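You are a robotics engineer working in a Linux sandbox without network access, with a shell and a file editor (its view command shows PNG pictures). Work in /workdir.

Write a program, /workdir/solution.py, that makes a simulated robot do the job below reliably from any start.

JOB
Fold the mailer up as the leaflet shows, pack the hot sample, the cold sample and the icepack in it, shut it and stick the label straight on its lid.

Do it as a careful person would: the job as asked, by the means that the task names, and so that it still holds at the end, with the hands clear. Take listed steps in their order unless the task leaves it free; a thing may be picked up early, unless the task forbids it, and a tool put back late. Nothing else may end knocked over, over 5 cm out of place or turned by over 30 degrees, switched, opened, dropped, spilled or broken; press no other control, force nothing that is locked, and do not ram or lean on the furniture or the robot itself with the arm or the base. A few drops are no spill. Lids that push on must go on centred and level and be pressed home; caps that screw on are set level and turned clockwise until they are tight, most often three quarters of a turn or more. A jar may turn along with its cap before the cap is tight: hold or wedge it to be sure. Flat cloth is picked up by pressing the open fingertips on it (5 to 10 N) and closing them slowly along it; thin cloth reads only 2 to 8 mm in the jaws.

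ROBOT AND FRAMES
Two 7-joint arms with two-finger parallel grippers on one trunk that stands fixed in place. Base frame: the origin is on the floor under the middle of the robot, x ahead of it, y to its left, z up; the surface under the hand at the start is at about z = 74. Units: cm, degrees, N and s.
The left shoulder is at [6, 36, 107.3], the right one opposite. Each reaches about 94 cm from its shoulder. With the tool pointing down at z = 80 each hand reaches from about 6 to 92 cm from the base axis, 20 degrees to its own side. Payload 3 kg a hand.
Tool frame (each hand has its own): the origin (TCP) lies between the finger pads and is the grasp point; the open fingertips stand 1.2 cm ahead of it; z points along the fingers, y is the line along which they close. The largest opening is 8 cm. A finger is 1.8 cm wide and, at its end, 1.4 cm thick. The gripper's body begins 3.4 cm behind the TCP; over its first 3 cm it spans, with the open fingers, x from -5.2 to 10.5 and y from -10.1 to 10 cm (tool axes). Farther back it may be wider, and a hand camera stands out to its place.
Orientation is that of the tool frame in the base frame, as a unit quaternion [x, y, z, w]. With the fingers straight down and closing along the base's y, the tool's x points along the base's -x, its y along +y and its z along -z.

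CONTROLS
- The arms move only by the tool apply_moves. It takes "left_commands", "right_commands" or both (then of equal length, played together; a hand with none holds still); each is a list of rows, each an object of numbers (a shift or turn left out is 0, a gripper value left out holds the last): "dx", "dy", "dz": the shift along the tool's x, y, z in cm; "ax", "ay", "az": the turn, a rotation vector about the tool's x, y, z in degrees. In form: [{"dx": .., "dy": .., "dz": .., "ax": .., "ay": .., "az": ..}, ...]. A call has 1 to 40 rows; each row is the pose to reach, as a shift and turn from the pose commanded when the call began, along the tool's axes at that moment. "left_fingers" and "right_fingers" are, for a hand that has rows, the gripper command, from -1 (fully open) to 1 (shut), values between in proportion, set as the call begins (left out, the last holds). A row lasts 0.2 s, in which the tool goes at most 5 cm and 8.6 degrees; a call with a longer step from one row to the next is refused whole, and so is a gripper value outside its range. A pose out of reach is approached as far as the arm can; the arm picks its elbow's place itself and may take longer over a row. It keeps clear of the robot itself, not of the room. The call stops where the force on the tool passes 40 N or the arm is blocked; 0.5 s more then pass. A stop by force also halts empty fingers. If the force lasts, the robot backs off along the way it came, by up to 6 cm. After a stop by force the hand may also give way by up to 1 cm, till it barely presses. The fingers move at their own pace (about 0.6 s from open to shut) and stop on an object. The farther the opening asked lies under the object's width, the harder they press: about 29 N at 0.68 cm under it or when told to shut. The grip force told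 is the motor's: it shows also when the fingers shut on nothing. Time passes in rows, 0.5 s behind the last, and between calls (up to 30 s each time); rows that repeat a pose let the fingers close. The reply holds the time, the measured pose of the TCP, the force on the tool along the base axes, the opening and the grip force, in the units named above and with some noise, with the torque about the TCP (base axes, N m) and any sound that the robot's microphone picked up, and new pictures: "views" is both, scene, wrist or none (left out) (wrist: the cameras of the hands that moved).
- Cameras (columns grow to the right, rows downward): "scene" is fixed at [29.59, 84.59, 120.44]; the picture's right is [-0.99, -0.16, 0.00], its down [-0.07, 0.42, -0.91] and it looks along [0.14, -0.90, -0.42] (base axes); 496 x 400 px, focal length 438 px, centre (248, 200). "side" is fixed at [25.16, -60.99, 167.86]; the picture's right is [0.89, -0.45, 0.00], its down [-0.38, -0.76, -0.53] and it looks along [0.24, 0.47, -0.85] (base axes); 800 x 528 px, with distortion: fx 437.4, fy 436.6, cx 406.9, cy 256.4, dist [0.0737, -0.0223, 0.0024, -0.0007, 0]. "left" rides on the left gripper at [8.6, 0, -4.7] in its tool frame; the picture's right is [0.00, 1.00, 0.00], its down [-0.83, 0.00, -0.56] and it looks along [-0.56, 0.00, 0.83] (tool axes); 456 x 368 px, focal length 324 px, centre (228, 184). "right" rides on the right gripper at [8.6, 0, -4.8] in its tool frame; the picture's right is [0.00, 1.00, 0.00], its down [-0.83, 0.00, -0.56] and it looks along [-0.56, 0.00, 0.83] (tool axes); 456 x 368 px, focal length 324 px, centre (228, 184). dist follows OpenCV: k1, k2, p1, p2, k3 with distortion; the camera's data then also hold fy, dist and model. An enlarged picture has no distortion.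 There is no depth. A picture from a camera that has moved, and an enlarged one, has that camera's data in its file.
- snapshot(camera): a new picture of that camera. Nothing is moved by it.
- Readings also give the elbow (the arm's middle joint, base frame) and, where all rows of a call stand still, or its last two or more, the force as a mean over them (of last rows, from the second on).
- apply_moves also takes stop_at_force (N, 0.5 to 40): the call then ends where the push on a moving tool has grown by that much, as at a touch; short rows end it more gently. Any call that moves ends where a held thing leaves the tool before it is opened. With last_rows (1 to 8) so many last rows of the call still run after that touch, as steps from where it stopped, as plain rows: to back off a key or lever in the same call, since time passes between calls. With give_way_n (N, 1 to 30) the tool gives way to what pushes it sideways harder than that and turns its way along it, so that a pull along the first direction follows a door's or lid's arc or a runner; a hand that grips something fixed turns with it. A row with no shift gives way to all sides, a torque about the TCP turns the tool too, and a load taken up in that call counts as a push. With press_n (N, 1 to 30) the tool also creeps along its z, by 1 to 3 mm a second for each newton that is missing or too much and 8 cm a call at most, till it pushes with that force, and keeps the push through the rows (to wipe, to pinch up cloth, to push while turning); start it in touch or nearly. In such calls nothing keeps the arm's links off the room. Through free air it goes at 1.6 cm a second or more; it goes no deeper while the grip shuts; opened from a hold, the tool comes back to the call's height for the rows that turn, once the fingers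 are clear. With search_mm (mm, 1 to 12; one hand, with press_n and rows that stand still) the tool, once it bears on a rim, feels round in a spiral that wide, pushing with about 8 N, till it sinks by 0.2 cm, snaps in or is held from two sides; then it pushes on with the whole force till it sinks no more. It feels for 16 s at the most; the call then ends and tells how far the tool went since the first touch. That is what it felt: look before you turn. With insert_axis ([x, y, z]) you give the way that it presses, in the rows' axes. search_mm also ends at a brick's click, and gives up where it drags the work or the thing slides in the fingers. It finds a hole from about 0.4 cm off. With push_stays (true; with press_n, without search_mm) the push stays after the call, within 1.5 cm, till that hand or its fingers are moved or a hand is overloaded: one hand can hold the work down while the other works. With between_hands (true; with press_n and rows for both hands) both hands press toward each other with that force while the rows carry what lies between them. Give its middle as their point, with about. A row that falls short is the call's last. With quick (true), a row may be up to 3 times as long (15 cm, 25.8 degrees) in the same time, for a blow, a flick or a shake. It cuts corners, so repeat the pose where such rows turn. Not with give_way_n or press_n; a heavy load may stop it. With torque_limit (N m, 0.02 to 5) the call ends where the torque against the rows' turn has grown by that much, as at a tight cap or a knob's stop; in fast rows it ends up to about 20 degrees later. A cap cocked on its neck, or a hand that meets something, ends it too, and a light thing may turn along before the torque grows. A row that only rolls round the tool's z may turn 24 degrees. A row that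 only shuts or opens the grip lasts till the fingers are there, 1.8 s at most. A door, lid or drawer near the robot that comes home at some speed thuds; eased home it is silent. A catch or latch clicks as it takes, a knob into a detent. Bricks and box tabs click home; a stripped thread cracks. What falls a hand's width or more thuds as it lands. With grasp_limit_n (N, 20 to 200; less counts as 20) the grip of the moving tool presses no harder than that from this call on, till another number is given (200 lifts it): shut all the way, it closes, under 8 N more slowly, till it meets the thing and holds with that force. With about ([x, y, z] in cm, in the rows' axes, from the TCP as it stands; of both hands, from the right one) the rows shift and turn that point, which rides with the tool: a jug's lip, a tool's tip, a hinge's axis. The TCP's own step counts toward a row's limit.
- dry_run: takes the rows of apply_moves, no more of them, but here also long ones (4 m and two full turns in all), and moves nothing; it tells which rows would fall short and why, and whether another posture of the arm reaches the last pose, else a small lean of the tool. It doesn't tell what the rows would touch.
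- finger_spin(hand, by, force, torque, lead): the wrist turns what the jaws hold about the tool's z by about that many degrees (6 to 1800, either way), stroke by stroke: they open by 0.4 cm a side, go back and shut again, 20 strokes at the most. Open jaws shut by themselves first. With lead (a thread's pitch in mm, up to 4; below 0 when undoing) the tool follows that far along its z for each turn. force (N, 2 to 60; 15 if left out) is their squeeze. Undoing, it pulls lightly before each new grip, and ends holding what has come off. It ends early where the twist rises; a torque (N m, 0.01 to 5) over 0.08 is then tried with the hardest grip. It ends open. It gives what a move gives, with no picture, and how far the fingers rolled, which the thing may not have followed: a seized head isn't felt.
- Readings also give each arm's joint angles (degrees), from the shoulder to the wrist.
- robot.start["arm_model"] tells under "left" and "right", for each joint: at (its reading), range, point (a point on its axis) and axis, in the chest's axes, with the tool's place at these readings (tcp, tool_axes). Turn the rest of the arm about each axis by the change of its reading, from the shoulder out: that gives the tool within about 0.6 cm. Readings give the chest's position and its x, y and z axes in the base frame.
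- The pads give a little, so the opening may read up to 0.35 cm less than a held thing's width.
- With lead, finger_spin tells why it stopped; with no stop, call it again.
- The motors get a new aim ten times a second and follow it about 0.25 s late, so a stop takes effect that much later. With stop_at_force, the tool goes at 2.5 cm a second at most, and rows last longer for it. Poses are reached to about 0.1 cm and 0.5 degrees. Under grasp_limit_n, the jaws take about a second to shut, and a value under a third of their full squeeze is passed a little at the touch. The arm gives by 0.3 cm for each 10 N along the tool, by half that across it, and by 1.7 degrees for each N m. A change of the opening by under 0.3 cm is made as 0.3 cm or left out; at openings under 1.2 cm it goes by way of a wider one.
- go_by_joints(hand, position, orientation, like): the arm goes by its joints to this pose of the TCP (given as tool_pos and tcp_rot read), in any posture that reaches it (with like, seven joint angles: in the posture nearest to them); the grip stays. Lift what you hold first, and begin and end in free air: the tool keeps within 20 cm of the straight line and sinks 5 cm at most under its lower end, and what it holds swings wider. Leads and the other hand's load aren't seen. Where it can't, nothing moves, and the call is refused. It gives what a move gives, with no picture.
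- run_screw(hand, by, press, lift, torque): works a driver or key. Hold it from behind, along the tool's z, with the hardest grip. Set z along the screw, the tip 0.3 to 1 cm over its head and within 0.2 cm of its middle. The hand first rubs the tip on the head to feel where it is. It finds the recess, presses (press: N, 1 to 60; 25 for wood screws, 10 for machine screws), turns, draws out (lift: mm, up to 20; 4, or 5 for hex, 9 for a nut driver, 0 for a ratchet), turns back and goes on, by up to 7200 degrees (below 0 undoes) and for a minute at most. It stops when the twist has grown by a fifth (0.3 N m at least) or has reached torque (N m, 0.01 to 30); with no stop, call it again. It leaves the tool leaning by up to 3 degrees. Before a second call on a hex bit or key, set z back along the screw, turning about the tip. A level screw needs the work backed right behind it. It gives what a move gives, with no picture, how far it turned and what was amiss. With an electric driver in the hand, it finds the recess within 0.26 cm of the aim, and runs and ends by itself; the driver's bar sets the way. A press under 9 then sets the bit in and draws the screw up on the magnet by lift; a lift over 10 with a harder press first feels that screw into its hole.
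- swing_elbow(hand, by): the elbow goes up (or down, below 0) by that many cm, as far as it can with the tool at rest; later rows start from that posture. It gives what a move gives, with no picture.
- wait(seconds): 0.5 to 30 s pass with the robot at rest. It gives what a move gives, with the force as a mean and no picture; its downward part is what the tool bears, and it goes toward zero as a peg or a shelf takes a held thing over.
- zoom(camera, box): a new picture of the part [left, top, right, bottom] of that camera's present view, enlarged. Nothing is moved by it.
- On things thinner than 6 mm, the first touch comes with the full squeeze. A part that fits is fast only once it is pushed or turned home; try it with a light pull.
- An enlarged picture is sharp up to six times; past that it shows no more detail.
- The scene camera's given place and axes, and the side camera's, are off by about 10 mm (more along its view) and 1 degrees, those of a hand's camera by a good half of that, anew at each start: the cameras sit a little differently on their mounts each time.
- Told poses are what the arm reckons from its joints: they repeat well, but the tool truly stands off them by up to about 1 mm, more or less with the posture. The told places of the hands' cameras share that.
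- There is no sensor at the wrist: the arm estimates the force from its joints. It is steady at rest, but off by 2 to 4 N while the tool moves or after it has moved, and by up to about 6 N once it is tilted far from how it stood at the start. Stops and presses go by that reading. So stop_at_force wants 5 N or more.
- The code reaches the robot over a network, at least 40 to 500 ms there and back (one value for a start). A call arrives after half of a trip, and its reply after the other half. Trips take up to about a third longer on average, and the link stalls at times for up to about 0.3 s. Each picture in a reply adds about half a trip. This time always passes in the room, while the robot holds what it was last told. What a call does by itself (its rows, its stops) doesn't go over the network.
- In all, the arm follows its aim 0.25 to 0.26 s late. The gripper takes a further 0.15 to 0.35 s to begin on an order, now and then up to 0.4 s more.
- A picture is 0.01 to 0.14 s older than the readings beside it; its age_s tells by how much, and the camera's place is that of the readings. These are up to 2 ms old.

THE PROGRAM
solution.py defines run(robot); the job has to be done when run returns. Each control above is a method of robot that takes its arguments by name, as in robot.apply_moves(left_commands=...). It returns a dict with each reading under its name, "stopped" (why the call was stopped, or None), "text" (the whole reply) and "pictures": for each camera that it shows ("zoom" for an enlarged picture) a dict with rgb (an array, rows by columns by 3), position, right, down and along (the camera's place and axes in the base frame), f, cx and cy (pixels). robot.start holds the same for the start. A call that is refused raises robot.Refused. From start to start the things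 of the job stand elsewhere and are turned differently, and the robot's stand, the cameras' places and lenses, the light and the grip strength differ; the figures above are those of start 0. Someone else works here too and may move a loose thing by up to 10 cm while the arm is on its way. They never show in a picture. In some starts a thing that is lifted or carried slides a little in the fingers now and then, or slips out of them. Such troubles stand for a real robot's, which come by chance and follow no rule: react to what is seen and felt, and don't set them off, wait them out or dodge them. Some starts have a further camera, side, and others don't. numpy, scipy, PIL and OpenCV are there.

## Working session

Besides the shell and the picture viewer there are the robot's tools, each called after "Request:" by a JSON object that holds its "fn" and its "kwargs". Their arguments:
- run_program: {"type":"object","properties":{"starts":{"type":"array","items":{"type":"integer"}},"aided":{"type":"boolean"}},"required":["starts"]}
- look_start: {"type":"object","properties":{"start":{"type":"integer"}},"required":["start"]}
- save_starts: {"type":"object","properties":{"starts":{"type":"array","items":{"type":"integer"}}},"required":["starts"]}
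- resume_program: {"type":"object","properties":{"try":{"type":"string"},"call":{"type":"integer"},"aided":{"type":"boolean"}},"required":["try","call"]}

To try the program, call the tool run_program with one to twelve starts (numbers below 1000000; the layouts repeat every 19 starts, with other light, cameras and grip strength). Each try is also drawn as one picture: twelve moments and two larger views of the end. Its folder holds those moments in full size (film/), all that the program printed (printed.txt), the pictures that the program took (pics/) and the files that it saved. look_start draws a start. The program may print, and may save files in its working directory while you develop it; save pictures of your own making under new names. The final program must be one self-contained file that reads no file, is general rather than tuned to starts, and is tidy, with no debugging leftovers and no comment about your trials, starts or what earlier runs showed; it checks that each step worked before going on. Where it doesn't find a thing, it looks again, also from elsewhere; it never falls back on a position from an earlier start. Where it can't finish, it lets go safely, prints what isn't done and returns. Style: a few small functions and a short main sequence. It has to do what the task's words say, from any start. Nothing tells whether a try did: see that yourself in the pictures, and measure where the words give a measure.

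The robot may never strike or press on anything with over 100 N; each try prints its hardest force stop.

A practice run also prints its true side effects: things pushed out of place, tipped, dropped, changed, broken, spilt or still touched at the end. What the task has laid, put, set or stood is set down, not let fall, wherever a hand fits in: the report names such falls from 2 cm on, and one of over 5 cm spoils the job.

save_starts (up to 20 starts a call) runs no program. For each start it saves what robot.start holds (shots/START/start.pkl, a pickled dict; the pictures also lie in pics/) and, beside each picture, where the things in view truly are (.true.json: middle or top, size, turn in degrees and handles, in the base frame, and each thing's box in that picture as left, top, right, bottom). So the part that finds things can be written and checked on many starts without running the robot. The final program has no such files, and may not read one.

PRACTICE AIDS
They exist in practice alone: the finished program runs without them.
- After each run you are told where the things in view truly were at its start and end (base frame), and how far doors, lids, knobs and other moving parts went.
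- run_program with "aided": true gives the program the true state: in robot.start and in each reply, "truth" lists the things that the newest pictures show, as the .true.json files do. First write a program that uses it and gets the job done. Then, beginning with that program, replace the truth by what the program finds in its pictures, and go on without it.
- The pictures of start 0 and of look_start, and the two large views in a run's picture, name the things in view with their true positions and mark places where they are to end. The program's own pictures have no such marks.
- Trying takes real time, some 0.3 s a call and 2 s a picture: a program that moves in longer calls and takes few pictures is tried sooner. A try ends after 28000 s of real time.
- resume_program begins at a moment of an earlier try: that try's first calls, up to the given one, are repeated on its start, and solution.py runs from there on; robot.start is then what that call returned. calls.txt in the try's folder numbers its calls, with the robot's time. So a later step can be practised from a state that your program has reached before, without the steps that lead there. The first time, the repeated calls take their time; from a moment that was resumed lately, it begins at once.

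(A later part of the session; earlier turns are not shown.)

```bash
cd /workdir; grep -n "def peel_label" solution.py; sed -n '/^def peel_label/,/^def press_label/p' solution.py; echo ------; cat dev/e80.py; echo ------; cat dev/e81.py; cat dev/mk2.sh
```

```text
1175:def peel_label(job):
def peel_label(job):
    """Lift the label's overhanging end with one finger, pinch it and peel the label off the feeder."""
    arms = job.arms
    label = search(arms, RIGHT, LABEL, [(53, -41), (62, -46), (46, -32)], 0.7)
    label = lying(label.x, label.y, (label.heading + 90) % 180 - 90, LABEL.top)
    # The wrist reaches this lean only with the camera on that side of the label's line on which the shoulder is.
    side = job.camera_side = LEFT if label.local(SHOULDER[RIGHT])[1] > 1 else RIGHT
    above, under = Frame(label.at(-3, 0, 10), label.tool(side, 60, -20, 15)), label_end(label, side, 3.3, -10, 4.4)
    arms.go(RIGHT, above, under.shifted(w=-5).moved(4 * UP), under.shifted(w=-4), grip=4.4)
    seen, quality = find(arms.look(RIGHT), LABEL, label, 2, 10)
    if quality < 0.5 or label.apart(seen)[0] > 1:
        arms.go(RIGHT, under.shifted(w=-5).moved(4 * UP), above)
        raise Missed("the label has been moved")
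    arms.go(RIGHT, under, step=1.5)
    arms.go(RIGHT, *[label_end(label, side, 3.3, angle, 4.4) for angle in (0, 10, 20)], step=0.3)
    for angle, width in ((30, 2.8), (40, 1.3), (48, SHUT)):
        arms.go(RIGHT, label_end(label, side, 3.3, angle, width), grip=width, rows=4)
    arms.go(RIGHT, label_end(label, side, 11, 48), step=0.5)
    arms.go(RIGHT, label_end(label, side, 16, 48), step=1)
    left_behind = [label.at(u, v, 0) for u in range(-2, 3) for v in (-2.6, 2.6)]
    stayed = (votes(arms.look(RIGHT), white, np.array(left_behind)) > 0).sum() > 4
    arms.regroup(RIGHT, above.moved(6 * label.u + 8 * UP), PLAIN)
    if stayed:
        raise Missed("the label did not come off the feeder")


def label_place(box):
    return box.shifted(0, -2, LID_TOP)


def stick_label(job):
    """Lay the label on until its far half sticks, pin it with the upper finger and open the lower one off its glue."""
    arms, side = job.arms, job.camera_side
    yaws = (0, 100, 200) if side == LEFT else (0, 50)
    arms.go(RIGHT, *[Frame(job.box.at(5, -14, 24), job.box.tool(RIGHT, yaw)) for yaw in yaws])
    if side == LEFT:
        arms.regroup(RIGHT, arms.aim[RIGHT], ELBOW_OUT)
    locate_box(job, LEFT)
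    label = label_place(job.box)

    def pinning(height, width, lean):
        return at_label(label, side, 0, height + 0.15, lean, (0, side * width / 2, TIP))

    laying = [label_end(label, side, *way, lean=45) for way in ((10, 52), (10, 45), (10, 35), (7.6, 34), (4.5, 37))]
    arms.go(RIGHT, Frame(label.at(0, 0, 17), label.tool(RIGHT, 170 + 80 * side, -15, 20)), laying[0].moved(6 * UP),
            laying[0].moved(UP))
    arms.go(RIGHT, *laying, *[lower_pad(label, side, -4.2, 2.3, 0, 43)] * 4, step=0.4)
    for height, width, lean in ((2.4, 1.3, 42), (2.45, 2.3, 36), (2.45, 3.3, 28), (2.3, 4.2, 15), (2.0, 4.2, -3)):
        arms.go(RIGHT, lower_pad(label, side, -4.25, height, width, lean), grip=width, rows=2)
    arms.go(RIGHT, pinning(0.3, 4.2, -5), pinning(-0.35, 4.2, -6), pinning(-0.35, 4.2, -6), step=0.35)
    for width, lean in ((5.5, -5), (6.8, -4), (OPEN, -3)):
        arms.go(RIGHT, pinning(-0.35, width, lean), grip=width, rows=2)
    arms.go(RIGHT, pinning(4, OPEN, -3), pinning(9, OPEN, -3))


def press_label(job):
------

WATCH = ()
def run(robot):
    spy = Spy(robot); job = spy.job = Job(spy); arms = job.arms; job.attempt = 0
    job.box = lying(45.2, -2.21, -3.2); job.camera_side = RIGHT
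    say('start', [t for t in robot.start.get('truth', []) if t['name'] == 'label'])
    for c in ('left', 'right'):
        r = robot.snapshot(camera=c); say(c, [t for t in r['truth'] if t['name'] in ('label', 'mailer')])
    globals()['locate_box'] = lambda job, *s: None
    globals()['WATCH'] = ('stick_label',)
    real, n = arms.go, [0]
    def go(side, *poses, **k):
        n[0] += 1
        if n[0] <= 2:
            arms.aim[side] = poses[-1]; say('skip', poses[-1].apart(arms.pose(side)))
        else: real(side, *poses, **k)
    arms.go = go
    try: stick_label(job)
    except Trouble as e: print('FAILED', e)
------

WATCH = ()
def run(robot):
    arms = Arms(robot); side = RIGHT; label = label_place(lying(45.2, -2.21, -3.2))
    def T():
        r = robot.snapshot(camera='right'); t = {t['name']: t for t in r['truth']}
        return f"L{label.local(np.array(t['label']['centre'])).round(2)} {t['label']['yaw']}/{t['label']['tilt']} box{t['mailer']['centre'] if 'mailer' in t else ''} F{np.round(arms.reading['right_wrist_force'])}"
    laying = [label_end(label, side, *way, lean=45) for way in ((10, 52), (10, 45), (10, 35), (7.6, 34), (4.5, 37))]
    arms.aim[RIGHT] = laying[0].moved(UP)
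    def tips(u, h, lean): return at_label(label, side, u, h, lean, (0, 0, TIP))
    for h, lean in ((1.6, 43), (1.4, 43), (1.2, 43), (1.4, 30), (1.2, 30), (1.0, 30), (1.2, 43), (1.4, 43), (1.2, 18), (1.0, 18), (0.8, 18)):
        end = tips(-3.18, h, lean)
        arms.go(RIGHT, *laying[:4], *[end] * 4, step=0.4, turn=4); a = T()
        arms.go(RIGHT, tips(-3.18, 1.6, 43), tips(-2.2, 1.6, 43), step=0.4, turn=4); b = T()
        arms.go(RIGHT, *laying[3::-1], laying[0].moved(UP), step=0.5); c = T()
        say(h, lean, '|', a, '|', b, '|', c)
#!/bin/bash
# mk2.sh [h] [extra...]: build solution.py, with the harness if the first argument is h
cd /workdir; cat dev/src/p1.py dev/src/p2.py dev/src/p3.py dev/src/p4.py > dev/sol.py
if [ "$1" = h ]; then shift; cat dev/sol.py dev/harness.py "$@" > solution.py; else cp dev/sol.py solution.py; fi
python3 -m py_compile solution.py
```

```bash
cd /workdir; sed -n '/^class Arms/,/^class [B-Z]/p' solution.py | head -190; cat dev/src/h.py 2>/dev/null | head -80; ls dev | head -150 | tr '\n' ' '
```

```text
class Arms:
    """Moves both hands along tool poses given in the base frame."""

    def __init__(self, robot):
        self.robot, self.reading, self.clicks = robot, robot.start, 0
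        self.aim = {side: self.pose(side) for side in HAND}
        self.mount = {side: np.zeros(6) for side in HAND}
        self.gain = {}

    def pose(self, side):
        turn = Rotation.from_quat(self.reading[HAND[side] + "_tcp_rot"])
        return Frame(self.reading[HAND[side] + "_tool_pos"], turn.as_matrix())

    def opening(self, side):
        return self.reading[HAND[side] + "_opening"]

    def force(self, side):
        return np.linalg.norm(self.reading[HAND[side] + "_wrist_force"])

    def view(self, side):
        picture = self.robot.snapshot(camera=HAND[side])["pictures"][HAND[side]]
        if side not in self.gain:
            self.gain[side] = balance(np.asarray(picture["rgb"], np.float32))
        return View(picture, self.gain[side], self.mount[side])

    def look(self, *sides):
        return [self.view(side) for side in sides]

    def rows(self, paths, step, turn, least):
        """Cut the hands' paths into common rows of at most the given step and turn."""
        rows, last = [], self.aim
        for i in range(max(map(len, paths.values()))):
            goal = {side: path[min(i, len(path) - 1)] for side, path in paths.items()}
            ways = np.array([last[side].apart(goal[side]) for side in goal])
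            count = max(least, int(np.ceil((ways / (step, turn)).max())))
            rows += [{side: last[side].towards(goal[side], (k + 1) / count) for side in goal} for k in range(count)]
            last = goal
        return rows

    def send(self, rows, grips, **options):
        """Play the rows; returns why they were cut short, if they were."""
        orders = {HAND[side] + "_fingers": 1 - width / 4 for side, width in grips.items()}
        for side in rows[0]:
            ways = [np.concatenate(self.aim[side].way_to(row[side])).tolist() for row in rows]
            orders[HAND[side] + "_commands"] = [dict(zip(("dx", "dy", "dz", "ax", "ay", "az"), way)) for way in ways]
        return self.note(self.robot.apply_moves(**orders, **options), rows[-1])

    def note(self, reading, aims):
        self.reading = reading
        self.clicks += "".join(re.findall("heard.*", reading["text"])).count("click")
        cut = reading["stopped"] or "".join(re.findall("out of reach.*", reading["text"]))
        self.aim.update({side: self.pose(side) for side in (HAND if reading["stopped"] else aims)} if cut else aims)
        return cut

    def move(self, paths, grips=None, step=4.8, turn=8.3, rows=1, slip=None):
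        """Lead hands along their paths together. If a thing leaves the fingers, raise slip, or without one go on.

        After a stop by force that was only a jolt, the hands creep up to that place again and go on, twice at most.
        """
        plan, jolts = self.rows(paths, step, turn, rows), 0
        while plan:
            resting = dict(self.aim)
            cut = self.send(plan[:40], {side: float(width) for side, width in (grips or {}).items()})
            done = int(re.search(r"row (\d+)|$", cut)[1] or 0)
            if not cut:
                plan = plan[40:]
            elif "held thing" in cut and slip:
                raise slip("it slipped from the fingers")
            elif "held thing" in cut:
                plan = self.rejoin(plan[done:] or plan[-1:], resting)
            elif re.search(r"short by [0-2]\.\d+ cm and \d\.", cut):
                plan = plan[done:] and self.rejoin(plan[done:], resting)
            elif "force" in cut and jolts < 2 and max(map(self.force, HAND)) < 15:
                plan, jolts = self.rejoin(plan[max(done - 1, 0):] or plan[-1:], resting, 0.08), jolts + 1
            else:
                raise Trouble(cut)

    def rejoin(self, rows, resting, step=4.8):
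        """The rows that are left after a stop, with a hand that has none going back to where it rested."""
        first, *others = [resting | row for row in rows]
        return self.rows({side: [first[side]] for side in HAND}, step, 8.3, 1) + others

    def go(self, side, *poses, grip=None, **options):
        self.move({side: poses}, None if grip is None else {side: grip}, **options)

    def both(self, path, grip=None, **options):
        grips = None if grip is None else dict.fromkeys(HAND, grip)
        self.move({side: path(side) for side in HAND}, grips, **options)

    def grip(self, width, *sides):
        self.move({side: [self.aim[side]] for side in sides}, dict.fromkeys(sides, width), rows=4)

    def pinch(self, *sides, failure=Trouble):
        """Shut the fingers and make sure that card is between them, be it a little aslant."""
        self.grip(SHUT, *sides)
        if not all(0.15 < self.opening(side) < 1.1 for side in sides):
            raise failure("the fingers did not get hold of the card")

    def feel(self, side, pose):
        """Go slowly towards a pose; tells whether the hand met something on the way."""
        return self.send(self.rows({side: [pose]}, 0.6, 8.3, 1)[:40], {}, stop_at_force=9)

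    def regroup(self, side, pose, posture):
        """Go to a pose in free air, if possible in a posture that leaves the joints room for what follows."""
        try:
            reading = self.robot.go_by_joints(hand=HAND[side], position=pose.origin.tolist(), like=posture,
                                              orientation=Rotation.from_matrix(pose.axes).as_quat().tolist())
        except self.robot.Refused:
            return self.go(side, pose)
        cut = self.note(reading, {side: pose})
        if cut:
            raise Trouble(cut)

    def withdraw(self):
        """Set down what the left hand may be carrying, let go of everything and lift both hands clear."""
        if self.opening(LEFT) > 3 and self.reading["left_gripper_force"] > 10:
            self.feel(LEFT, self.aim[LEFT].moved((TABLE + 2.3 - self.aim[LEFT].origin[2]) * UP))
        for side in HAND:
            back = self.aim[side].shifted(w=-3)
            way_out = [self.aim[side]] * 4 + [back, back.moved(max(0, TABLE + 14 - back.origin[2]) * UP)]
            self.send(self.rows({side: way_out}, 3, 8, 1), {side: min(self.opening(side) + 1.5, OPEN)})
            self.aim[side] = self.pose(side)


# ------------------------------------------------------------------------------------------------------------ vision

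def excess(rgb, more, less):
    return (rgb[..., more] - rgb[..., less]) / (rgb.sum(-1) + 30)


def wood(rgb):
    return excess(rgb, 0, 2) > 0.06


def balance(rgb):
    """Gains that take out a camera's colour cast, from a picture that mostly shows the wooden table."""
    tint = np.median(rgb[wood(rgb)], 0)
    return np.float32((1.21, 1.025, 0.765)) * tint.mean() / tint


def card(rgb):
    return excess(rgb, 2, 0) > 0.12


def red(rgb):
    return excess(rgb, 0, 1) > 0.12


def blue(rgb):
    return excess(rgb, 2, 1) > np.where(rgb[..., 2] > 110, 0.04, 0.15)


def teal(rgb):
    return (excess(rgb, 1, 0) > 0.09) & (excess(rgb, 2, 1) < 0.05)


def white(rgb):
    return (abs(excess(rgb, 2, 0)) < 0.06) & (rgb.min(-1) > 120)


def unlike_card(rgb):
    return excess(rgb, 2, 1) < 0.07


class Thing:
__pycache__ arms.py e18.py e19.py e24.py e25.py e26.py e27.py e30.py e31.py e32.py e33.py e34.py e35.py e36.py e37.py e38.py e39.py e40.py e41.py e42.py e43.py e44.py e45.py e46.py e47.py e48.py e49.py e50.py e51.py e52.py e53.py e54.py e55.py e56.py e57.py e58.py e59.py e60.py e61.py e62.py e63.py e64.py e65.py e66.py e67.py e68.py e69.py e70.py e71.py e72.py e73.py e74.py e75.py e76.py e77.py e78.py e79.py e80.py e81.py emu.py harness.py kin.py layouts.py lg.py lib0.py lib1.py mk.sh mk2.sh mock.py mockall.sh mont.py ortho.py pics.py post.py routeplot.py sol.py src src_095 src_096 src_097 src_100 src_109 src_113 src_124 src_129 steps.py t1.py t2.py vis.py x1.py x2.py x3.py x4.py x5.py 
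```

Request:
{"fn": "run_program", "kwargs": {"starts": [76,77,78,79,80,81,82,95,96,97,98,99]}}

```text
start 76: the program ran to its end; ended at 492 s after 257 calls; force stops 0; side effects: none; picture: runs/137_start76/film.png
truly, at the start (base frame, cm): mailer middle [39.8, -4.2, 74.1], turned -117.0 degrees; hot sample middle [46.4, 27.9, 75.2], turned 55.0 degrees; mailer inside top [40.1, -4.4, 74.3], turned -117.0 degrees; cold sample middle [40.0, 31.9, 75.2], turned 58.0 degrees; icepack middle [33.7, 35.8, 75.2], turned 61.0 degrees; label middle [46.8, -46.4, 81.5], turned -66.0 degrees; mailer lid middle [55.7, -12.4, 74.1], turned to -0.0 degrees (shut 90.0, open 0.0); mailer tuck flap middle [63.2, -16.4, 74.1], turned to -0.0 degrees (shut 90.0, open 0.0); mailer back wall middle [47.8, -8.4, 74.1], turned to -0.0 degrees (shut 90.0, open 0.0); mailer right lid wing middle [50.4, -22.7, 74.1], turned to 0.0 degrees (shut 90.0, open 0.0); mailer left lid wing middle [61.1, -2.2, 74.1], turned to 0.0 degrees (shut 90.0, open 0.0); mailer right back ear middle [41.9, -19.5, 74.1], turned to 0.0 degrees (shut 90.0, open 0.0); mailer left back ear middle [53.5, 2.9, 74.1], turned to 0.0 degrees (shut 90.0, open 0.0); sample box leaflet middle [83.0, -6.5, 87.3], turned -77.0 degrees; mailer right outer wall middle [33.5, -16.2, 74.1], turned to -0.0 degrees (shut 90.0, open 0.0); mailer left outer wall middle [46.0, 7.8, 74.1], turned to -0.0 degrees (shut 90.0, open 0.0)
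truly, at the end (base frame, cm): mailer middle [45.8, 0.3, 74.1], turned -91.0 degrees; hot sample middle [45.7, -5.4, 75.1], turned 180.0 degrees; mailer inside top [46.2, 0.3, 74.3], turned -91.0 degrees; cold sample middle [45.7, -0.2, 75.1], turned 177.0 degrees; icepack middle [45.3, 5.1, 75.1], turned 179.0 degrees; label middle [45.4, -1.8, 80.4], turned -91.0 degrees; mailer right wall top middle [45.7, -9.7, 80.5], turned to 83.0 degrees (shut 90.0, open 0.0); mailer left wall top middle [45.9, 10.3, 80.5], turned to 82.5 degrees (shut 90.0, open 0.0); mailer left outer wall middle [45.9, 10.6, 77.3], turned to 89.6 degrees (shut 90.0, open 0.0); mailer right outer wall middle [45.7, -10.1, 77.3], turned to 89.6 degrees (shut 90.0, open 0.0); mailer left lid wing middle [45.9, 9.1, 77.9], turned to 100.5 degrees (shut 90.0, open 0.0); mailer right lid wing middle [45.8, -8.4, 77.9], turned to 103.1 degrees (shut 90.0, open 0.0); mailer left inner wall middle [45.9, 9.9, 77.4], turned to 96.8 degrees (shut 90.0, open 0.0); mailer right inner wall middle [45.7, -9.3, 77.4], turned to 96.3 degrees (shut 90.0, open 0.0); mailer left front ear middle [42.6, 10.3, 77.2], turned to 89.5 degrees (shut 90.0, open 0.0); mailer right front ear middle [42.4, -9.7, 77.2], turned to 89.5 degrees (shut 90.0, open 0.0)
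truly, parts that move: mailer lid turns from 90 (shut) to 0 (open) degrees: -0 at the start, -39.4 to 91.5 on the way, 91.3 at the end; mailer tuck flap turns from 90 (shut) to 0 (open) degrees: -0 at the start, -0.1 to 118.4 on the way, 88.2 at the end; mailer back wall turns from 90 (shut) to 0 (open) degrees: -0 at the start, -0 to 138.3 on the way, 91 at the end; mailer right lid wing turns from 90 (shut) to 0 (open) degrees: 0 at the start, -0.7 to 172 on the way, 103.1 at the end; mailer left lid wing turns from 90 (shut) to 0 (open) degrees: 0 at the start, -1 to 172 on the way, 100.5 at the end; mailer right back ear turns from 90 (shut) to 0 (open) degrees: 0 at the start, 0 to 155 on the way, 89.5 at the end; mailer left back ear turns from 90 (shut) to 0 (open) degrees: 0 at the start, -0.4 to 161.9 on the way, 89.5 at the end; mailer right outer wall turns from 90 (shut) to 0 (open) degrees: -0 at the start, -0.9 to 90.4 on the way, 89.6 at the end

start 77: the program ran to its end; ended at 513 s after 268 calls; force stops 0; side effects: none; picture: runs/137_start77/film.png
truly, at the start (base frame, cm): mailer middle [55.2, 0.8, 74.1], turned -144.0 degrees; hot sample middle [47.3, 24.7, 75.2], turned -53.0 degrees; mailer inside top [55.5, 0.5, 74.3], turned -144.0 degrees; cold sample middle [53.1, 29.5, 75.2], turned -50.0 degrees; icepack middle [58.8, 34.3, 75.2], turned -47.0 degrees; label middle [56.6, -38.3, 81.5], turned -110.0 degrees; mailer right lid wing middle [56.4, -20.6, 74.1], turned to 0.0 degrees (shut 90.0, open 0.0); mailer lid middle [65.7, -13.8, 74.1], turned to -0.0 degrees (shut 90.0, open 0.0); mailer tuck flap middle [70.7, -20.7, 74.1], turned to -0.0 degrees (shut 90.0, open 0.0); label feeder middle [59.7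, -39.4, 77.7], turned -110.0 degrees; mailer back wall middle [60.5, -6.6, 74.1], turned to -0.0 degrees (shut 90.0, open 0.0); mailer right back ear middle [50.2, -13.8, 74.1], turned to 0.0 degrees (shut 90.0, open 0.0); sample tray middle [53.1, 29.5, 74.4], turned -50.0 degrees; mailer left lid wing middle [75.1, -7.1, 74.1], turned to 0.0 degrees (shut 90.0, open 0.0); mailer left front ear middle [60.2, 15.4, 74.1], turned to -0.0 degrees (shut 90.0, open 0.0); mailer right outer wall middle [44.3, -7.1, 74.1], turned to -0.0 degrees (shut 90.0, open 0.0)
truly, at the end (base frame, cm): mailer middle [46.0, -2.2, 74.1], turned -92.0 degrees; hot sample middle [45.6, -7.7, 75.1], turned -1.0 degrees; mailer inside top [46.4, -2.2, 74.3], turned -92.0 degrees; cold sample middle [45.6, -2.7, 75.1], turned -1.0 degrees; icepack middle [45.6, 2.4, 75.1], turned -2.0 degrees; label middle [45.9, -4.4, 80.4], turned -93.0 degrees; mailer left wall top middle [46.4, 7.8, 80.5], turned to 89.1 degrees (shut 90.0, open 0.0); mailer right wall top middle [45.6, -12.2, 80.4], turned to 91.8 degrees (shut 90.0, open 0.0); mailer left outer wall middle [46.4, 8.2, 77.3], turned to 89.6 degrees (shut 90.0, open 0.0); mailer left lid wing middle [46.4, 6.6, 77.9], turned to 100.4 degrees (shut 90.0, open 0.0); mailer left front ear middle [43.1, 7.9, 77.2], turned to 89.5 degrees (shut 90.0, open 0.0); mailer left inner wall middle [46.4, 7.4, 77.4], turned to 90.3 degrees (shut 90.0, open 0.0); mailer right outer wall middle [45.6, -12.5, 77.3], turned to 89.6 degrees (shut 90.0, open 0.0); mailer right lid wing middle [45.7, -10.9, 77.9], turned to 103.1 degrees (shut 90.0, open 0.0); mailer right inner wall middle [45.6, -11.8, 77.3], turned to 87.6 degrees (shut 90.0, open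 0.0); mailer left back ear middle [49.6, 7.7, 77.1], turned to 89.5 degrees (shut 90.0, open 0.0)
truly, parts that move: mailer right lid wing turns from 90 (shut) to 0 (open) degrees: 0 at the start, -1.5 to 172 on the way, 103.1 at the end; mailer lid turns from 90 (shut) to 0 (open) degrees: -0 at the start, -40.2 to 91.5 on the way, 91.3 at the end; mailer tuck flap turns from 90 (shut) to 0 (open) degrees: -0 at the start, -0.2 to 118.8 on the way, 88.3 at the end; mailer back wall turns from 90 (shut) to 0 (open) degrees: -0 at the start, -0 to 137.3 on the way, 91 at the end; mailer right back ear turns from 90 (shut) to 0 (open) degrees: 0 at the start, 0 to 162 on the way, 89.5 at the end; mailer left lid wing turns from 90 (shut) to 0 (open) degrees: 0 at the start, -1.5 to 172 on the way, 100.4 at the end; mailer left front ear turns from 90 (shut) to 0 (open) degrees: -0 at the start, -0 to 167.5 on the way, 89.5 at the end; mailer right outer wall turns from 90 (shut) to 0 (open) degrees: -0 at the start, -0.7 to 90.4 on the way, 89.6 at the end

start 78: the program ran to its end; ended at 495 s after 254 calls; force stops 0; side effects: none; picture: runs/137_start78/film.png
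truly, at the start (base frame, cm): mailer middle [41.0, -11.1, 74.1], turned -100.0 degrees; hot sample middle [47.9, 28.8, 75.2], turned 68.0 degrees; mailer inside top [41.4, -11.2, 74.3], turned -100.0 degrees; cold sample middle [40.8, 31.2, 75.2], turned 71.0 degrees; icepack middle [33.7, 33.6, 75.2], turned 74.0 degrees; label middle [47.0, -46.6, 81.5], turned -74.0 degrees; mailer right lid wing middle [56.6, -25.8, 74.1], turned to 0.0 degrees (shut 90.0, open 0.0); mailer right back ear middle [47.5, -25.2, 74.1], turned to 0.0 degrees (shut 90.0, open 0.0); label feeder middle [50.2, -45.7, 77.7], turned -74.0 degrees; mailer lid middle [58.7, -14.4, 74.1], turned to -0.0 degrees (shut 90.0, open 0.0); mailer tuck flap middle [67.0, -16.0, 74.1], turned to -0.0 degrees (shut 90.0, open 0.0); mailer back wall middle [49.9, -12.8, 74.1], turned to -0.0 degrees (shut 90.0, open 0.0); mailer right outer wall middle [38.5, -24.4, 74.1], turned to -0.0 degrees (shut 90.0, open 0.0); mailer right wall top middle [37.9, -27.8, 74.1], turned to 0.0 degrees (shut 90.0, open 0.0); mailer right inner wall middle [37.3, -31.2, 74.1], turned to 0.0 degrees (shut 90.0, open 0.0); mailer left inner wall middle [44.7, 8.9, 74.1], turned to 0.0 degrees (shut 90.0, open 0.0)
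truly, at the end (base frame, cm): mailer middle [45.4, 0.5, 74.1], turned -91.0 degrees; hot sample middle [45.3, -4.8, 75.1], turned 178.0 degrees; mailer inside top [45.8, 0.5, 74.3], turned -91.0 degrees; cold sample middle [45.4, 0.0, 75.1], turned 177.0 degrees; icepack middle [45.5, 5.4, 75.1], turned 178.0 degrees; label middle [45.4, -1.5, 80.4], turned -92.0 degrees; mailer left wall top middle [45.7, 10.5, 80.5], turned to 83.2 degrees (shut 90.0, open 0.0); mailer right wall top middle [45.2, -9.5, 80.5], turned to 85.0 degrees (shut 90.0, open 0.0); mailer left outer wall middle [45.7, 10.9, 77.3], turned to 89.6 degrees (shut 90.0, open 0.0); mailer left lid wing middle [45.7, 9.3, 77.9], turned to 100.9 degrees (shut 90.0, open 0.0); mailer left inner wall middle [45.7, 10.1, 77.4], turned to 96.1 degrees (shut 90.0, open 0.0); mailer left front ear middle [42.4, 10.6, 77.2], turned to 89.5 degrees (shut 90.0, open 0.0); mailer right outer wall middle [45.2, -9.8, 77.3], turned to 89.6 degrees (shut 90.0, open 0.0); mailer right lid wing middle [45.3, -8.2, 77.9], turned to 103.2 degrees (shut 90.0, open 0.0); mailer right inner wall middle [45.2, -9.1, 77.4], turned to 94.3 degrees (shut 90.0, open 0.0); mailer right front ear middle [41.9, -9.4, 77.2], turned to 89.5 degrees (shut 90.0, open 0.0)
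truly, parts that move: mailer right lid wing turns from 90 (shut) to 0 (open) degrees: 0 at the start, -0.6 to 172 on the way, 103.2 at the end; mailer right back ear turns from 90 (shut) to 0 (open) degrees: 0 at the start, 0 to 154 on the way, 89.5 at the end; mailer lid turns from 90 (shut) to 0 (open) degrees: -0 at the start, -39.5 to 91.3 on the way, 91.3 at the end; mailer tuck flap turns from 90 (shut) to 0 (open) degrees: -0 at the start, -0.1 to 118.5 on the way, 88.3 at the end; mailer back wall turns from 90 (shut) to 0 (open) degrees: -0 at the start, -0 to 138.2 on the way, 91 at the end; mailer right outer wall turns from 90 (shut) to 0 (open) degrees: -0 at the start, -0.7 to 90.4 on the way, 89.6 at the end; mailer right wall top turns from 90 (shut) to 0 (open) degrees: 0 at the start, 0 to 99.7 on the way, 85 at the end; mailer right inner wall turns from 90 (shut) to 0 (open) degrees: 0 at the start, 0 to 105.7 on the way, 94.3 at the end

start 79: the program ran to its end; ended at 519 s after 254 calls; force stops 0; side effects: none; picture: runs/137_start79/film.png
truly, at the start (base frame, cm): mailer middle [50.0, 1.9, 74.1], turned -124.0 degrees; hot sample middle [54.6, 34.8, 75.2], turned 76.0 degrees; mailer inside top [50.3, 1.7, 74.3], turned -124.0 degrees; cold sample middle [47.2, 36.1, 75.2], turned 79.0 degrees; icepack middle [39.9, 37.5, 75.2], turned 82.0 degrees; label middle [58.4, -32.2, 81.5], turned -110.0 degrees; sample tray middle [47.2, 36.1, 74.4], turned 79.0 degrees; mailer right back ear middle [50.4, -13.5, 74.1], turned to 0.0 degrees (shut 90.0, open 0.0); mailer right lid wing middle [58.6, -17.6, 74.1], turned to 0.0 degrees (shut 90.0, open 0.0); mailer right outer wall middle [42.5, -9.3, 74.1],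 turned to -0.0 degrees (shut 90.0, open 0.0); mailer right wall top middle [40.6, -12.2, 74.1], turned to 0.0 degrees (shut 90.0, open 0.0); mailer back wall middle [57.5, -3.1, 74.1], turned to -0.0 degrees (shut 90.0, open 0.0); mailer right inner wall middle [38.7, -15.1, 74.1], turned to 0.0 degrees (shut 90.0, open 0.0); mailer lid middle [64.9, -8.0, 74.1], turned to -0.0 degrees (shut 90.0, open 0.0); mailer left inner wall middle [61.3, 18.9, 74.1], turned to 0.0 degrees (shut 90.0, open 0.0); mailer left front ear middle [49.5, 17.4, 74.1], turned to -0.0 degrees (shut 90.0, open 0.0)
truly, at the end (base frame, cm): mailer middle [45.8, 0.1, 74.1], turned -92.0 degrees; hot sample middle [45.0, -5.3, 75.1], turned 178.0 degrees; mailer inside top [46.2, 0.1, 74.3], turned -92.0 degrees; cold sample middle [45.3, -0.3, 75.1], turned 175.0 degrees; icepack middle [45.1, 4.9, 75.1], turned 177.0 degrees; label middle [45.7, -1.8, 80.5], turned -93.0 degrees; mailer left wall top middle [46.1, 10.1, 80.5], turned to 83.7 degrees (shut 90.0, open 0.0); mailer right wall top middle [45.4, -9.9, 80.5], turned to 84.6 degrees (shut 90.0, open 0.0); mailer right outer wall middle [45.4, -10.2, 77.3], turned to 89.6 degrees (shut 90.0, open 0.0); mailer left outer wall middle [46.1, 10.5, 77.3], turned to 89.6 degrees (shut 90.0, open 0.0); mailer left lid wing middle [46.1, 8.9, 77.9], turned to 101.0 degrees (shut 90.0, open 0.0); mailer left front ear middle [42.8, 10.2, 77.2], turned to 89.5 degrees (shut 90.0, open 0.0); mailer right lid wing middle [45.6, -8.6, 77.9], turned to 103.1 degrees (shut 90.0, open 0.0); mailer left inner wall middle [46.1, 9.8, 77.4], turned to 95.6 degrees (shut 90.0, open 0.0); mailer right inner wall middle [45.5, -9.5, 77.4], turned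 to 94.7 degrees (shut 90.0, open 0.0); mailer right front ear middle [42.1, -9.8, 77.2], turned to 89.5 degrees (shut 90.0, open 0.0)
truly, parts that move: mailer right back ear turns from 90 (shut) to 0 (open) degrees: 0 at the start, 0 to 154.6 on the way, 89.5 at the end; mailer right lid wing turns from 90 (shut) to 0 (open) degrees: 0 at the start, -0.9 to 172 on the way, 103.1 at the end; mailer right outer wall turns from 90 (shut) to 0 (open) degrees: -0 at the start, -1.2 to 90.4 on the way, 89.6 at the end; mailer right wall top turns from 90 (shut) to 0 (open) degrees: 0 at the start, 0 to 99.2 on the way, 84.6 at the end; mailer back wall turns from 90 (shut) to 0 (open) degrees: -0 at the start, -0 to 138.2 on the way, 91.1 at the end; mailer right inner wall turns from 90 (shut) to 0 (open) degrees: 0 at the start, 0 to 104.9 on the way, 94.7 at the end; mailer lid turns from 90 (shut) to 0 (open) degrees: -0 at the start, -39.5 to 91.5 on the way, 91.2 at the end; mailer left inner wall turns from 90 (shut) to 0 (open) degrees: 0 at the start, 0 to 103.1 on the way, 95.6 at the end

start 80: the program ran to its end; ended at 519 s after 266 calls; force stops 0; side effects: none; picture: runs/137_start80/film.png
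truly, at the start (base frame, cm): mailer middle [41.0, 8.3, 74.1], turned -61.0 degrees; hot sample middle [43.4, 41.9, 75.2], turned -109.0 degrees; mailer inside top [41.4, 8.5, 74.3], turned -61.0 degrees; cold sample middle [50.6, 39.8, 75.2], turned -106.0 degrees; icepack middle [57.8, 37.7, 75.2], turned -103.0 degrees; label middle [46.2, -32.1, 81.5], turned -100.0 degrees; mailer right outer wall middle [47.5, -3.6, 74.1], turned to -0.0 degrees (shut 90.0, open 0.0); mailer right back ear middle [54.9, 1.5, 74.1], turned to 0.0 degrees (shut 90.0, open 0.0); mailer right wall top middle [49.2, -6.6, 74.1], turned to 0.0 degrees (shut 90.0, open 0.0); mailer back wall middle [49.0, 12.6, 74.1], turned to -0.0 degrees (shut 90.0, open 0.0); mailer right inner wall middle [50.8, -9.6, 74.1], turned to 0.0 degrees (shut 90.0, open 0.0); mailer right front ear middle [39.3, -7.1, 74.1], turned to -0.0 degrees (shut 90.0, open 0.0); sample tray middle [50.6, 39.8, 74.4], turned -106.0 degrees; mailer right lid wing middle [62.4, 6.8, 74.1], turned to 0.0 degrees (shut 90.0, open 0.0); mailer front wall middle [33.1, 4.0, 74.1], turned to 0.0 degrees (shut 90.0, open 0.0); mailer lid middle [56.8, 16.9, 74.1], turned to -0.0 degrees (shut 90.0, open 0.0)
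truly, at the end (base frame, cm): mailer middle [45.9, 0.7, 74.1], turned -91.0 degrees; hot sample middle [45.7, -4.6, 75.1], turned 0.0 degrees; mailer inside top [46.3, 0.7, 74.3], turned -91.0 degrees; cold sample middle [45.7, 0.6, 75.1], turned 0.0 degrees; icepack middle [45.8, 5.8, 75.1], turned 0.0 degrees; label middle [45.9, -1.5, 80.4], turned -91.0 degrees; mailer left wall top middle [46.0, 10.7, 80.5], turned to 82.4 degrees (shut 90.0, open 0.0); mailer right wall top middle [45.7, -9.3, 80.5], turned to 83.9 degrees (shut 90.0, open 0.0); label feeder middle [49.5, -32.7, 77.7], turned -100.0 degrees; mailer left outer wall middle [46.0, 11.1, 77.3], turned to 89.6 degrees (shut 90.0, open 0.0); mailer left lid wing middle [46.1, 9.5, 77.9], turned to 100.9 degrees (shut 90.0, open 0.0); mailer left inner wall middle [46.0, 10.4, 77.4], turned to 96.9 degrees (shut 90.0, open 0.0); mailer left front ear middle [42.7, 10.8, 77.2], turned to 89.5 degrees (shut 90.0, open 0.0); mailer right outer wall middle [45.7, -9.6, 77.3], turned to 89.6 degrees (shut 90.0, open 0.0); mailer right lid wing middle [45.8, -7.9, 77.9], turned to 103.1 degrees (shut 90.0, open 0.0); mailer right front ear middle [42.4, -9.3, 77.2], turned to 89.5 degrees (shut 90.0, open 0.0)
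truly, parts that move: mailer right outer wall turns from 90 (shut) to 0 (open) degrees: -0 at the start, -0.9 to 90.4 on the way, 89.6 at the end; mailer right back ear turns from 90 (shut) to 0 (open) degrees: 0 at the start, 0 to 152.4 on the way, 89.5 at the end; mailer right wall top turns from 90 (shut) to 0 (open) degrees: 0 at the start, 0 to 99.1 on the way, 83.9 at the end; mailer back wall turns from 90 (shut) to 0 (open) degrees: -0 at the start, -0 to 138.2 on the way, 90.9 at the end; mailer right inner wall turns from 90 (shut) to 0 (open) degrees: 0 at the start, 0 to 104.4 on the way, 95.4 at the end; mailer right front ear turns from 90 (shut) to 0 (open) degrees: -0 at the start, -0 to 158.4 on the way, 89.5 at the end; mailer right lid wing turns from 90 (shut) to 0 (open) degrees: 0 at the start, 0 to 172 on the way, 103.1 at the end; mailer front wall turns from 90 (shut) to 0 (open) degrees: 0 at the start, 0 to 92.3 on the way, 89.3 at the end

start 81: the program ran to its end; ended at 540 s after 268 calls; force stops 0; side effects: none; picture: runs/137_start81/film.png
truly, at the start (base frame, cm): mailer middle [48.7, -4.1, 74.1], turned -107.0 degrees; hot sample middle [54.5, 27.4, 75.2], turned 17.0 degrees; mailer inside top [49.1, -4.2, 74.3], turned -107.0 degrees; cold sample middle [52.0, 34.5, 75.2], turned 20.0 degrees; icepack middle [49.4, 41.6, 75.2], turned 23.0 degrees; label middle [58.7, -43.6, 81.5], turned -121.0 degrees; sample tray middle [52.0, 34.5, 74.4], turned 20.0 degrees; mailer right back ear middle [53.5, -18.8, 74.1], turned to 0.0 degrees (shut 90.0, open 0.0); mailer right outer wall middle [44.7, -17.0, 74.1], turned to -0.0 degrees (shut 90.0, open 0.0); mailer right wall top middle [43.7,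 -20.3, 74.1], turned to 0.0 degrees (shut 90.0, open 0.0); mailer right inner wall middle [42.7, -23.6, 74.1], turned to 0.0 degrees (shut 90.0, open 0.0); mailer right lid wing middle [62.5, -20.4, 74.1], turned to 0.0 degrees (shut 90.0, open 0.0); mailer left inner wall middle [54.8, 15.4, 74.1], turned to 0.0 degrees (shut 90.0, open 0.0); mailer back wall middle [57.4, -6.8, 74.1], turned to -0.0 degrees (shut 90.0, open 0.0); mailer right front ear middle [36.5, -13.5, 74.1], turned to -0.0 degrees (shut 90.0, open 0.0); mailer left wall top middle [53.7, 12.1, 74.1], turned to 0.0 degrees (shut 90.0, open 0.0)
truly, at the end (base frame, cm): mailer middle [45.9, 1.0, 74.1], turned -92.0 degrees; hot sample middle [45.3, -4.3, 75.1], turned -3.0 degrees; mailer inside top [46.3, 1.0, 74.3], turned -92.0 degrees; cold sample middle [45.6, 0.6, 75.1], turned -3.0 degrees; icepack middle [45.5, 5.9, 75.1], turned -2.0 degrees; label middle [45.7, -1.1, 80.4], turned -92.0 degrees; mailer left wall top middle [46.3, 11.1, 80.5], turned to 81.8 degrees (shut 90.0, open 0.0); mailer right wall top middle [45.5, -9.0, 80.5], turned to 83.4 degrees (shut 90.0, open 0.0); mailer left outer wall middle [46.3, 11.4, 77.3], turned to 89.6 degrees (shut 90.0, open 0.0); mailer left lid wing middle [46.3, 9.8, 77.9], turned to 100.7 degrees (shut 90.0, open 0.0); mailer left front ear middle [43.0, 11.2, 77.2], turned to 89.5 degrees (shut 90.0, open 0.0); mailer left inner wall middle [46.3, 10.7, 77.4], turned to 97.5 degrees (shut 90.0, open 0.0); mailer right outer wall middle [45.5, -9.3, 77.3], turned to 89.6 degrees (shut 90.0, open 0.0); mailer right lid wing middle [45.7, -7.6, 77.9], turned to 103.1 degrees (shut 90.0, open 0.0); mailer right inner wall middle [45.6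, -8.6, 77.4], turned to 95.9 degrees (shut 90.0, open 0.0); mailer right front ear middle [42.2, -8.8, 77.2], turned to 89.5 degrees (shut 90.0, open 0.0)
truly, parts that move: mailer right back ear turns from 90 (shut) to 0 (open) degrees: 0 at the start, 0 to 154.7 on the way, 89.5 at the end; mailer right outer wall turns from 90 (shut) to 0 (open) degrees: -0 at the start, -1.3 to 90.4 on the way, 89.6 at the end; mailer right wall top turns from 90 (shut) to 0 (open) degrees: 0 at the start, 0 to 98.3 on the way, 83.4 at the end; mailer right inner wall turns from 90 (shut) to 0 (open) degrees: 0 at the start, 0 to 103.4 on the way, 95.9 at the end; mailer right lid wing turns from 90 (shut) to 0 (open) degrees: 0 at the start, -0.6 to 172 on the way, 103.1 at the end; mailer left inner wall turns from 90 (shut) to 0 (open) degrees: 0 at the start, -0.1 to 109.7 on the way, 97.5 at the end; mailer back wall turns from 90 (shut) to 0 (open) degrees: -0 at the start, -0 to 137.7 on the way, 91 at the end; mailer right front ear turns from 90 (shut) to 0 (open) degrees: -0 at the start, -0 to 160.7 on the way, 89.5 at the end

start 82: the program ran to its end; ended at 576 s after 254 calls; force stops 0; side effects: none; picture: runs/137_start82/film.png
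truly, at the start (base frame, cm): mailer middle [49.0, -3.7, 74.1], turned -80.0 degrees; hot sample middle [56.5, 39.3, 75.2], turned 96.0 degrees; mailer inside top [49.4, -3.6, 74.3], turned -80.0 degrees; cold sample middle [49.1, 38.2, 75.2], turned 99.0 degrees; icepack middle [41.7, 37.1, 75.2], turned 102.0 degrees; label middle [63.1, -39.0, 81.5], turned -88.0 degrees; sample tray middle [49.1, 38.2, 74.4], turned 99.0 degrees; mailer left inner wall middle [45.5, 16.4, 74.1], turned to 0.0 degrees (shut 90.0, open 0.0); mailer right outer wall middle [51.3, -17.0, 74.1], turned to -0.0 degrees (shut 90.0, open 0.0); mailer right back ear middle [59.9, -14.6, 74.1], turned to 0.0 degrees (shut 90.0, open 0.0); mailer back wall middle [57.9, -2.2, 74.1], turned to -0.0 degrees (shut 90.0, open 0.0); mailer right wall top middle [51.9, -20.4, 74.1], turned to 0.0 degrees (shut 90.0, open 0.0); mailer right front ear middle [42.4, -17.7, 74.1], turned to -0.0 degrees (shut 90.0, open 0.0); mailer left wall top middle [46.1, 13.0, 74.1], turned to 0.0 degrees (shut 90.0, open 0.0); mailer front wall middle [40.1, -5.2, 74.1], turned to 0.0 degrees (shut 90.0, open 0.0); mailer right inner wall middle [52.5, -23.8, 74.1], turned to 0.0 degrees (shut 90.0, open 0.0)
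truly, at the end (base frame, cm): mailer middle [45.8, 0.4, 74.1], turned -91.0 degrees; mailer inside top [46.2, 0.4, 74.3], turned -91.0 degrees; cold sample middle [45.9, -0.1, 75.1], turned 176.0 degrees; icepack middle [46.1, 5.2, 75.1], turned 178.0 degrees; label middle [45.8, -1.7, 80.4], turned -92.0 degrees; mailer left wall top middle [46.0, 10.4, 80.5], turned to 83.1 degrees (shut 90.0, open 0.0); mailer right wall top middle [45.5, -9.6, 80.5], turned to 84.5 degrees (shut 90.0, open 0.0); mailer left outer wall middle [46.0, 10.7, 77.3], turned to 89.6 degrees (shut 90.0, open 0.0); mailer right outer wall middle [45.5, -10.0, 77.3], turned to 89.6 degrees (shut 90.0, open 0.0); mailer left lid wing middle [46.1, 9.1, 77.9], turned to 101.4 degrees (shut 90.0, open 0.0); mailer left front ear middle [42.7, 10.5, 77.2], turned to 89.5 degrees (shut 90.0, open 0.0); mailer left inner wall middle [46.0, 10.0, 77.4], turned to 96.2 degrees (shut 90.0, open 0.0); mailer right lid wing middle [45.6, -8.3, 77.9], turned to 103.1 degrees (shut 90.0, open 0.0); mailer right inner wall middle [45.5, -9.2, 77.4], turned to 94.9 degrees (shut 90.0, open 0.0); mailer right front ear middle [42.2, -9.5, 77.2], turned to 89.5 degrees (shut 90.0, open 0.0); mailer left back ear middle [49.2, 10.3, 77.1], turned to 89.5 degrees (shut 90.0, open 0.0)
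truly, parts that move: mailer left inner wall turns from 90 (shut) to 0 (open) degrees: 0 at the start, 0 to 108.7 on the way, 96.2 at the end; mailer right outer wall turns from 90 (shut) to 0 (open) degrees: -0 at the start, -1.1 to 90.4 on the way, 89.6 at the end; mailer right back ear turns from 90 (shut) to 0 (open) degrees: 0 at the start, 0 to 152.3 on the way, 89.5 at the end; mailer back wall turns from 90 (shut) to 0 (open) degrees: -0 at the start, -0 to 138 on the way, 90.9 at the end; mailer right wall top turns from 90 (shut) to 0 (open) degrees: 0 at the start, 0 to 98.6 on the way, 84.5 at the end; mailer right front ear turns from 90 (shut) to 0 (open) degrees: -0 at the start, -0 to 157.9 on the way, 89.5 at the end; mailer left wall top turns from 90 (shut) to 0 (open) degrees: 0 at the start, 0 to 99.3 on the way, 83.1 at the end; mailer front wall turns from 90 (shut) to 0 (open) degrees: 0 at the start, 0 to 92.3 on the way, 89.3 at the end

start 95: the program ran to its end; ended at 615 s after 269 calls; force stops 0; side effects: none; picture: runs/137_start95/film.png
truly, at the start (base frame, cm): mailer middle [39.8, -4.2, 74.1], turned -117.0 degrees; hot sample middle [46.4, 27.9, 75.2], turned 55.0 degrees; mailer inside top [40.1, -4.4, 74.3], turned -117.0 degrees; cold sample middle [40.0, 31.9, 75.2], turned 58.0 degrees; icepack middle [33.7, 35.8, 75.2], turned 61.0 degrees; label middle [46.8, -46.4, 81.5], turned -66.0 degrees; mailer left inner wall middle [49.2, 13.9, 74.1], turned to 0.0 degrees (shut 90.0, open 0.0); sample tray middle [40.0, 31.9, 74.4], turned 58.0 degrees; mailer left wall top middle [47.6, 10.9, 74.1], turned to 0.0 degrees (shut 90.0, open 0.0); mailer left outer wall middle [46.0, 7.8, 74.1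], turned to -0.0 degrees (shut 90.0, open 0.0); mailer left front ear middle [37.7, 11.1, 74.1], turned to -0.0 degrees (shut 90.0, open 0.0); mailer tuck flap middle [63.2, -16.4, 74.1], turned to -0.0 degrees (shut 90.0, open 0.0); mailer left back ear middle [53.5, 2.9, 74.1], turned to 0.0 degrees (shut 90.0, open 0.0); sample box leaflet middle [83.0, -6.5, 87.3], turned -77.0 degrees; mailer lid middle [55.7, -12.4, 74.1], turned to -0.0 degrees (shut 90.0, open 0.0); mailer right lid wing middle [50.4, -22.7, 74.1], turned to 0.0 degrees (shut 90.0, open 0.0)
truly, at the end (base frame, cm): mailer middle [46.0, -0.1, 74.1], turned -89.0 degrees; hot sample middle [47.0, -5.2, 75.1], turned -178.0 degrees; mailer inside top [46.4, -0.1, 74.3], turned -89.0 degrees; cold sample middle [46.6, -0.2, 75.1], turned -179.0 degrees; icepack middle [46.1, 5.2, 75.1], turned -178.0 degrees; label middle [46.0, -1.9, 80.4], turned -89.0 degrees; mailer right wall top middle [46.2, -10.1, 80.5], turned to 82.6 degrees (shut 90.0, open 0.0); mailer left wall top middle [45.9, 9.9, 80.5], turned to 81.8 degrees (shut 90.0, open 0.0); mailer right outer wall middle [46.2, -10.5, 77.3], turned to 89.6 degrees (shut 90.0, open 0.0); mailer right front ear middle [42.9, -10.2, 77.2], turned to 89.5 degrees (shut 90.0, open 0.0); mailer right lid wing middle [46.3, -8.8, 77.9], turned to 103.1 degrees (shut 90.0, open 0.0); mailer right inner wall middle [46.2, -9.7, 77.4], turned to 96.7 degrees (shut 90.0, open 0.0); mailer left outer wall middle [45.9, 10.2, 77.3], turned to 89.6 degrees (shut 90.0, open 0.0); mailer left lid wing middle [46.0, 8.6, 77.9], turned to 101.1 degrees (shut 90.0, open 0.0); mailer left inner wall middle [45.9, 9.5, 77.4], turned to 97.4 degrees (shut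 90.0, open 0.0); mailer left front ear middle [42.6, 9.8, 77.2], turned to 89.5 degrees (shut 90.0, open 0.0)
truly, parts that move: mailer left inner wall turns from 90 (shut) to 0 (open) degrees: 0 at the start, 0 to 109.6 on the way, 97.4 at the end; mailer left wall top turns from 90 (shut) to 0 (open) degrees: 0 at the start, 0 to 99.5 on the way, 81.8 at the end; mailer left outer wall turns from 90 (shut) to 0 (open) degrees: -0 at the start, -3.4 to 90.4 on the way, 89.6 at the end; mailer left front ear turns from 90 (shut) to 0 (open) degrees: -0 at the start, -0 to 168.9 on the way, 89.5 at the end; mailer tuck flap turns from 90 (shut) to 0 (open) degrees: -0 at the start, -0.5 to 118.4 on the way, 88.2 at the end; mailer left back ear turns from 90 (shut) to 0 (open) degrees: 0 at the start, -0.3 to 159.5 on the way, 89.5 at the end; mailer lid turns from 90 (shut) to 0 (open) degrees: -0 at the start, -39.9 to 91.5 on the way, 91.3 at the end; mailer right lid wing turns from 90 (shut) to 0 (open) degrees: 0 at the start, -1.1 to 172 on the way, 103.1 at the end

start 96: the program ran to its end; ended at 530 s after 261 calls; force stops 2, the hardest at 40 N; side effects: none; picture: runs/137_start96/film.png
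truly, at the start (base frame, cm): mailer middle [55.2, 0.8, 74.1], turned -144.0 degrees; hot sample middle [47.3, 24.8, 75.2], turned -53.0 degrees; mailer inside top [55.5, 0.5, 74.3], turned -144.0 degrees; cold sample middle [53.1, 29.5, 75.2], turned -50.0 degrees; icepack middle [58.8, 34.3, 75.2], turned -47.0 degrees; label middle [56.6, -38.3, 81.5], turned -110.0 degrees; mailer lid middle [65.7, -13.7, 74.1], turned to -0.0 degrees (shut 90.0, open 0.0); mailer back wall middle [60.5, -6.5, 74.1], turned to -0.0 degrees (shut 90.0, open 0.0); mailer right lid wing middle [56.4, -20.5, 74.1], turned to 0.0 degrees (shut 90.0, open 0.0); mailer right back ear middle [50.2, -13.8, 74.1], turned to 0.0 degrees (shut 90.0, open 0.0); mailer tuck flap middle [70.7, -20.7, 74.1], turned to -0.0 degrees (shut 90.0, open 0.0); mailer right outer wall middle [44.3, -7.1, 74.1], turned to -0.0 degrees (shut 90.0, open 0.0); sample tray middle [53.1, 29.5, 74.4], turned -50.0 degrees; mailer left lid wing middle [75.1, -7.1, 74.1], turned to 0.0 degrees (shut 90.0, open 0.0); mailer right wall top middle [41.4, -9.1, 74.1], turned to 0.0 degrees (shut 90.0, open 0.0); mailer left back ear middle [70.7, 1.0, 74.1], turned to 0.0 degrees (shut 90.0, open 0.0)
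truly, at the end (base frame, cm): mailer middle [45.8, -1.8, 74.1], turned -92.0 degrees; hot sample middle [45.2, -7.1, 75.1], turned -4.0 degrees; mailer inside top [46.2, -1.8, 74.3], turned -92.0 degrees; cold sample middle [45.7, -2.0, 75.1], turned -4.0 degrees; icepack middle [45.5, 3.3, 75.1], turned -2.0 degrees; label middle [45.6, -3.7, 80.4], turned -93.0 degrees; mailer left wall top middle [46.1, 8.2, 80.5], turned to 83.6 degrees (shut 90.0, open 0.0); mailer right wall top middle [45.4, -11.8, 80.5], turned to 84.1 degrees (shut 90.0, open 0.0); mailer left outer wall middle [46.2, 8.6, 77.3], turned to 89.6 degrees (shut 90.0, open 0.0); mailer left lid wing middle [46.2, 7.0, 77.9], turned to 100.6 degrees (shut 90.0, open 0.0); mailer left front ear middle [42.8, 8.3, 77.2], turned to 89.5 degrees (shut 90.0, open 0.0); mailer left inner wall middle [46.1, 7.9, 77.4], turned to 95.7 degrees (shut 90.0, open 0.0); mailer right outer wall middle [45.4, -12.1, 77.3], turned to 89.6 degrees (shut 90.0, open 0.0); mailer right lid wing middle [45.6, -10.4, 77.9], turned to 103.1 degrees (shut 90.0, open 0.0); mailer right inner wall middle [45.4, -11.4, 77.4], turned to 95.2 degrees (shut 90.0, open 0.0); mailer right front ear middle [42.1, -11.7, 77.2], turned to 89.5 degrees (shut 90.0, open 0.0)
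truly, parts that move: mailer lid turns from 90 (shut) to 0 (open) degrees: -0 at the start, -40.2 to 91.5 on the way, 91.5 at the end; mailer back wall turns from 90 (shut) to 0 (open) degrees: -0 at the start, -0 to 137.5 on the way, 90.8 at the end; mailer right lid wing turns from 90 (shut) to 0 (open) degrees: 0 at the start, -1.5 to 172 on the way, 103.1 at the end; mailer right back ear turns from 90 (shut) to 0 (open) degrees: 0 at the start, 0 to 158.5 on the way, 89.5 at the end; mailer tuck flap turns from 90 (shut) to 0 (open) degrees: -0 at the start, -0 to 118.8 on the way, 88.1 at the end; mailer right outer wall turns from 90 (shut) to 0 (open) degrees: -0 at the start, -0.9 to 90.4 on the way, 89.6 at the end; mailer left lid wing turns from 90 (shut) to 0 (open) degrees: 0 at the start, -1.5 to 172 on the way, 100.6 at the end; mailer right wall top turns from 90 (shut) to 0 (open) degrees: 0 at the start, 0 to 99.6 on the way, 84.1 at the end

start 97: the program ran to its end; ended at 505 s after 256 calls; force stops 0; side effects: none; picture: runs/137_start97/film.png
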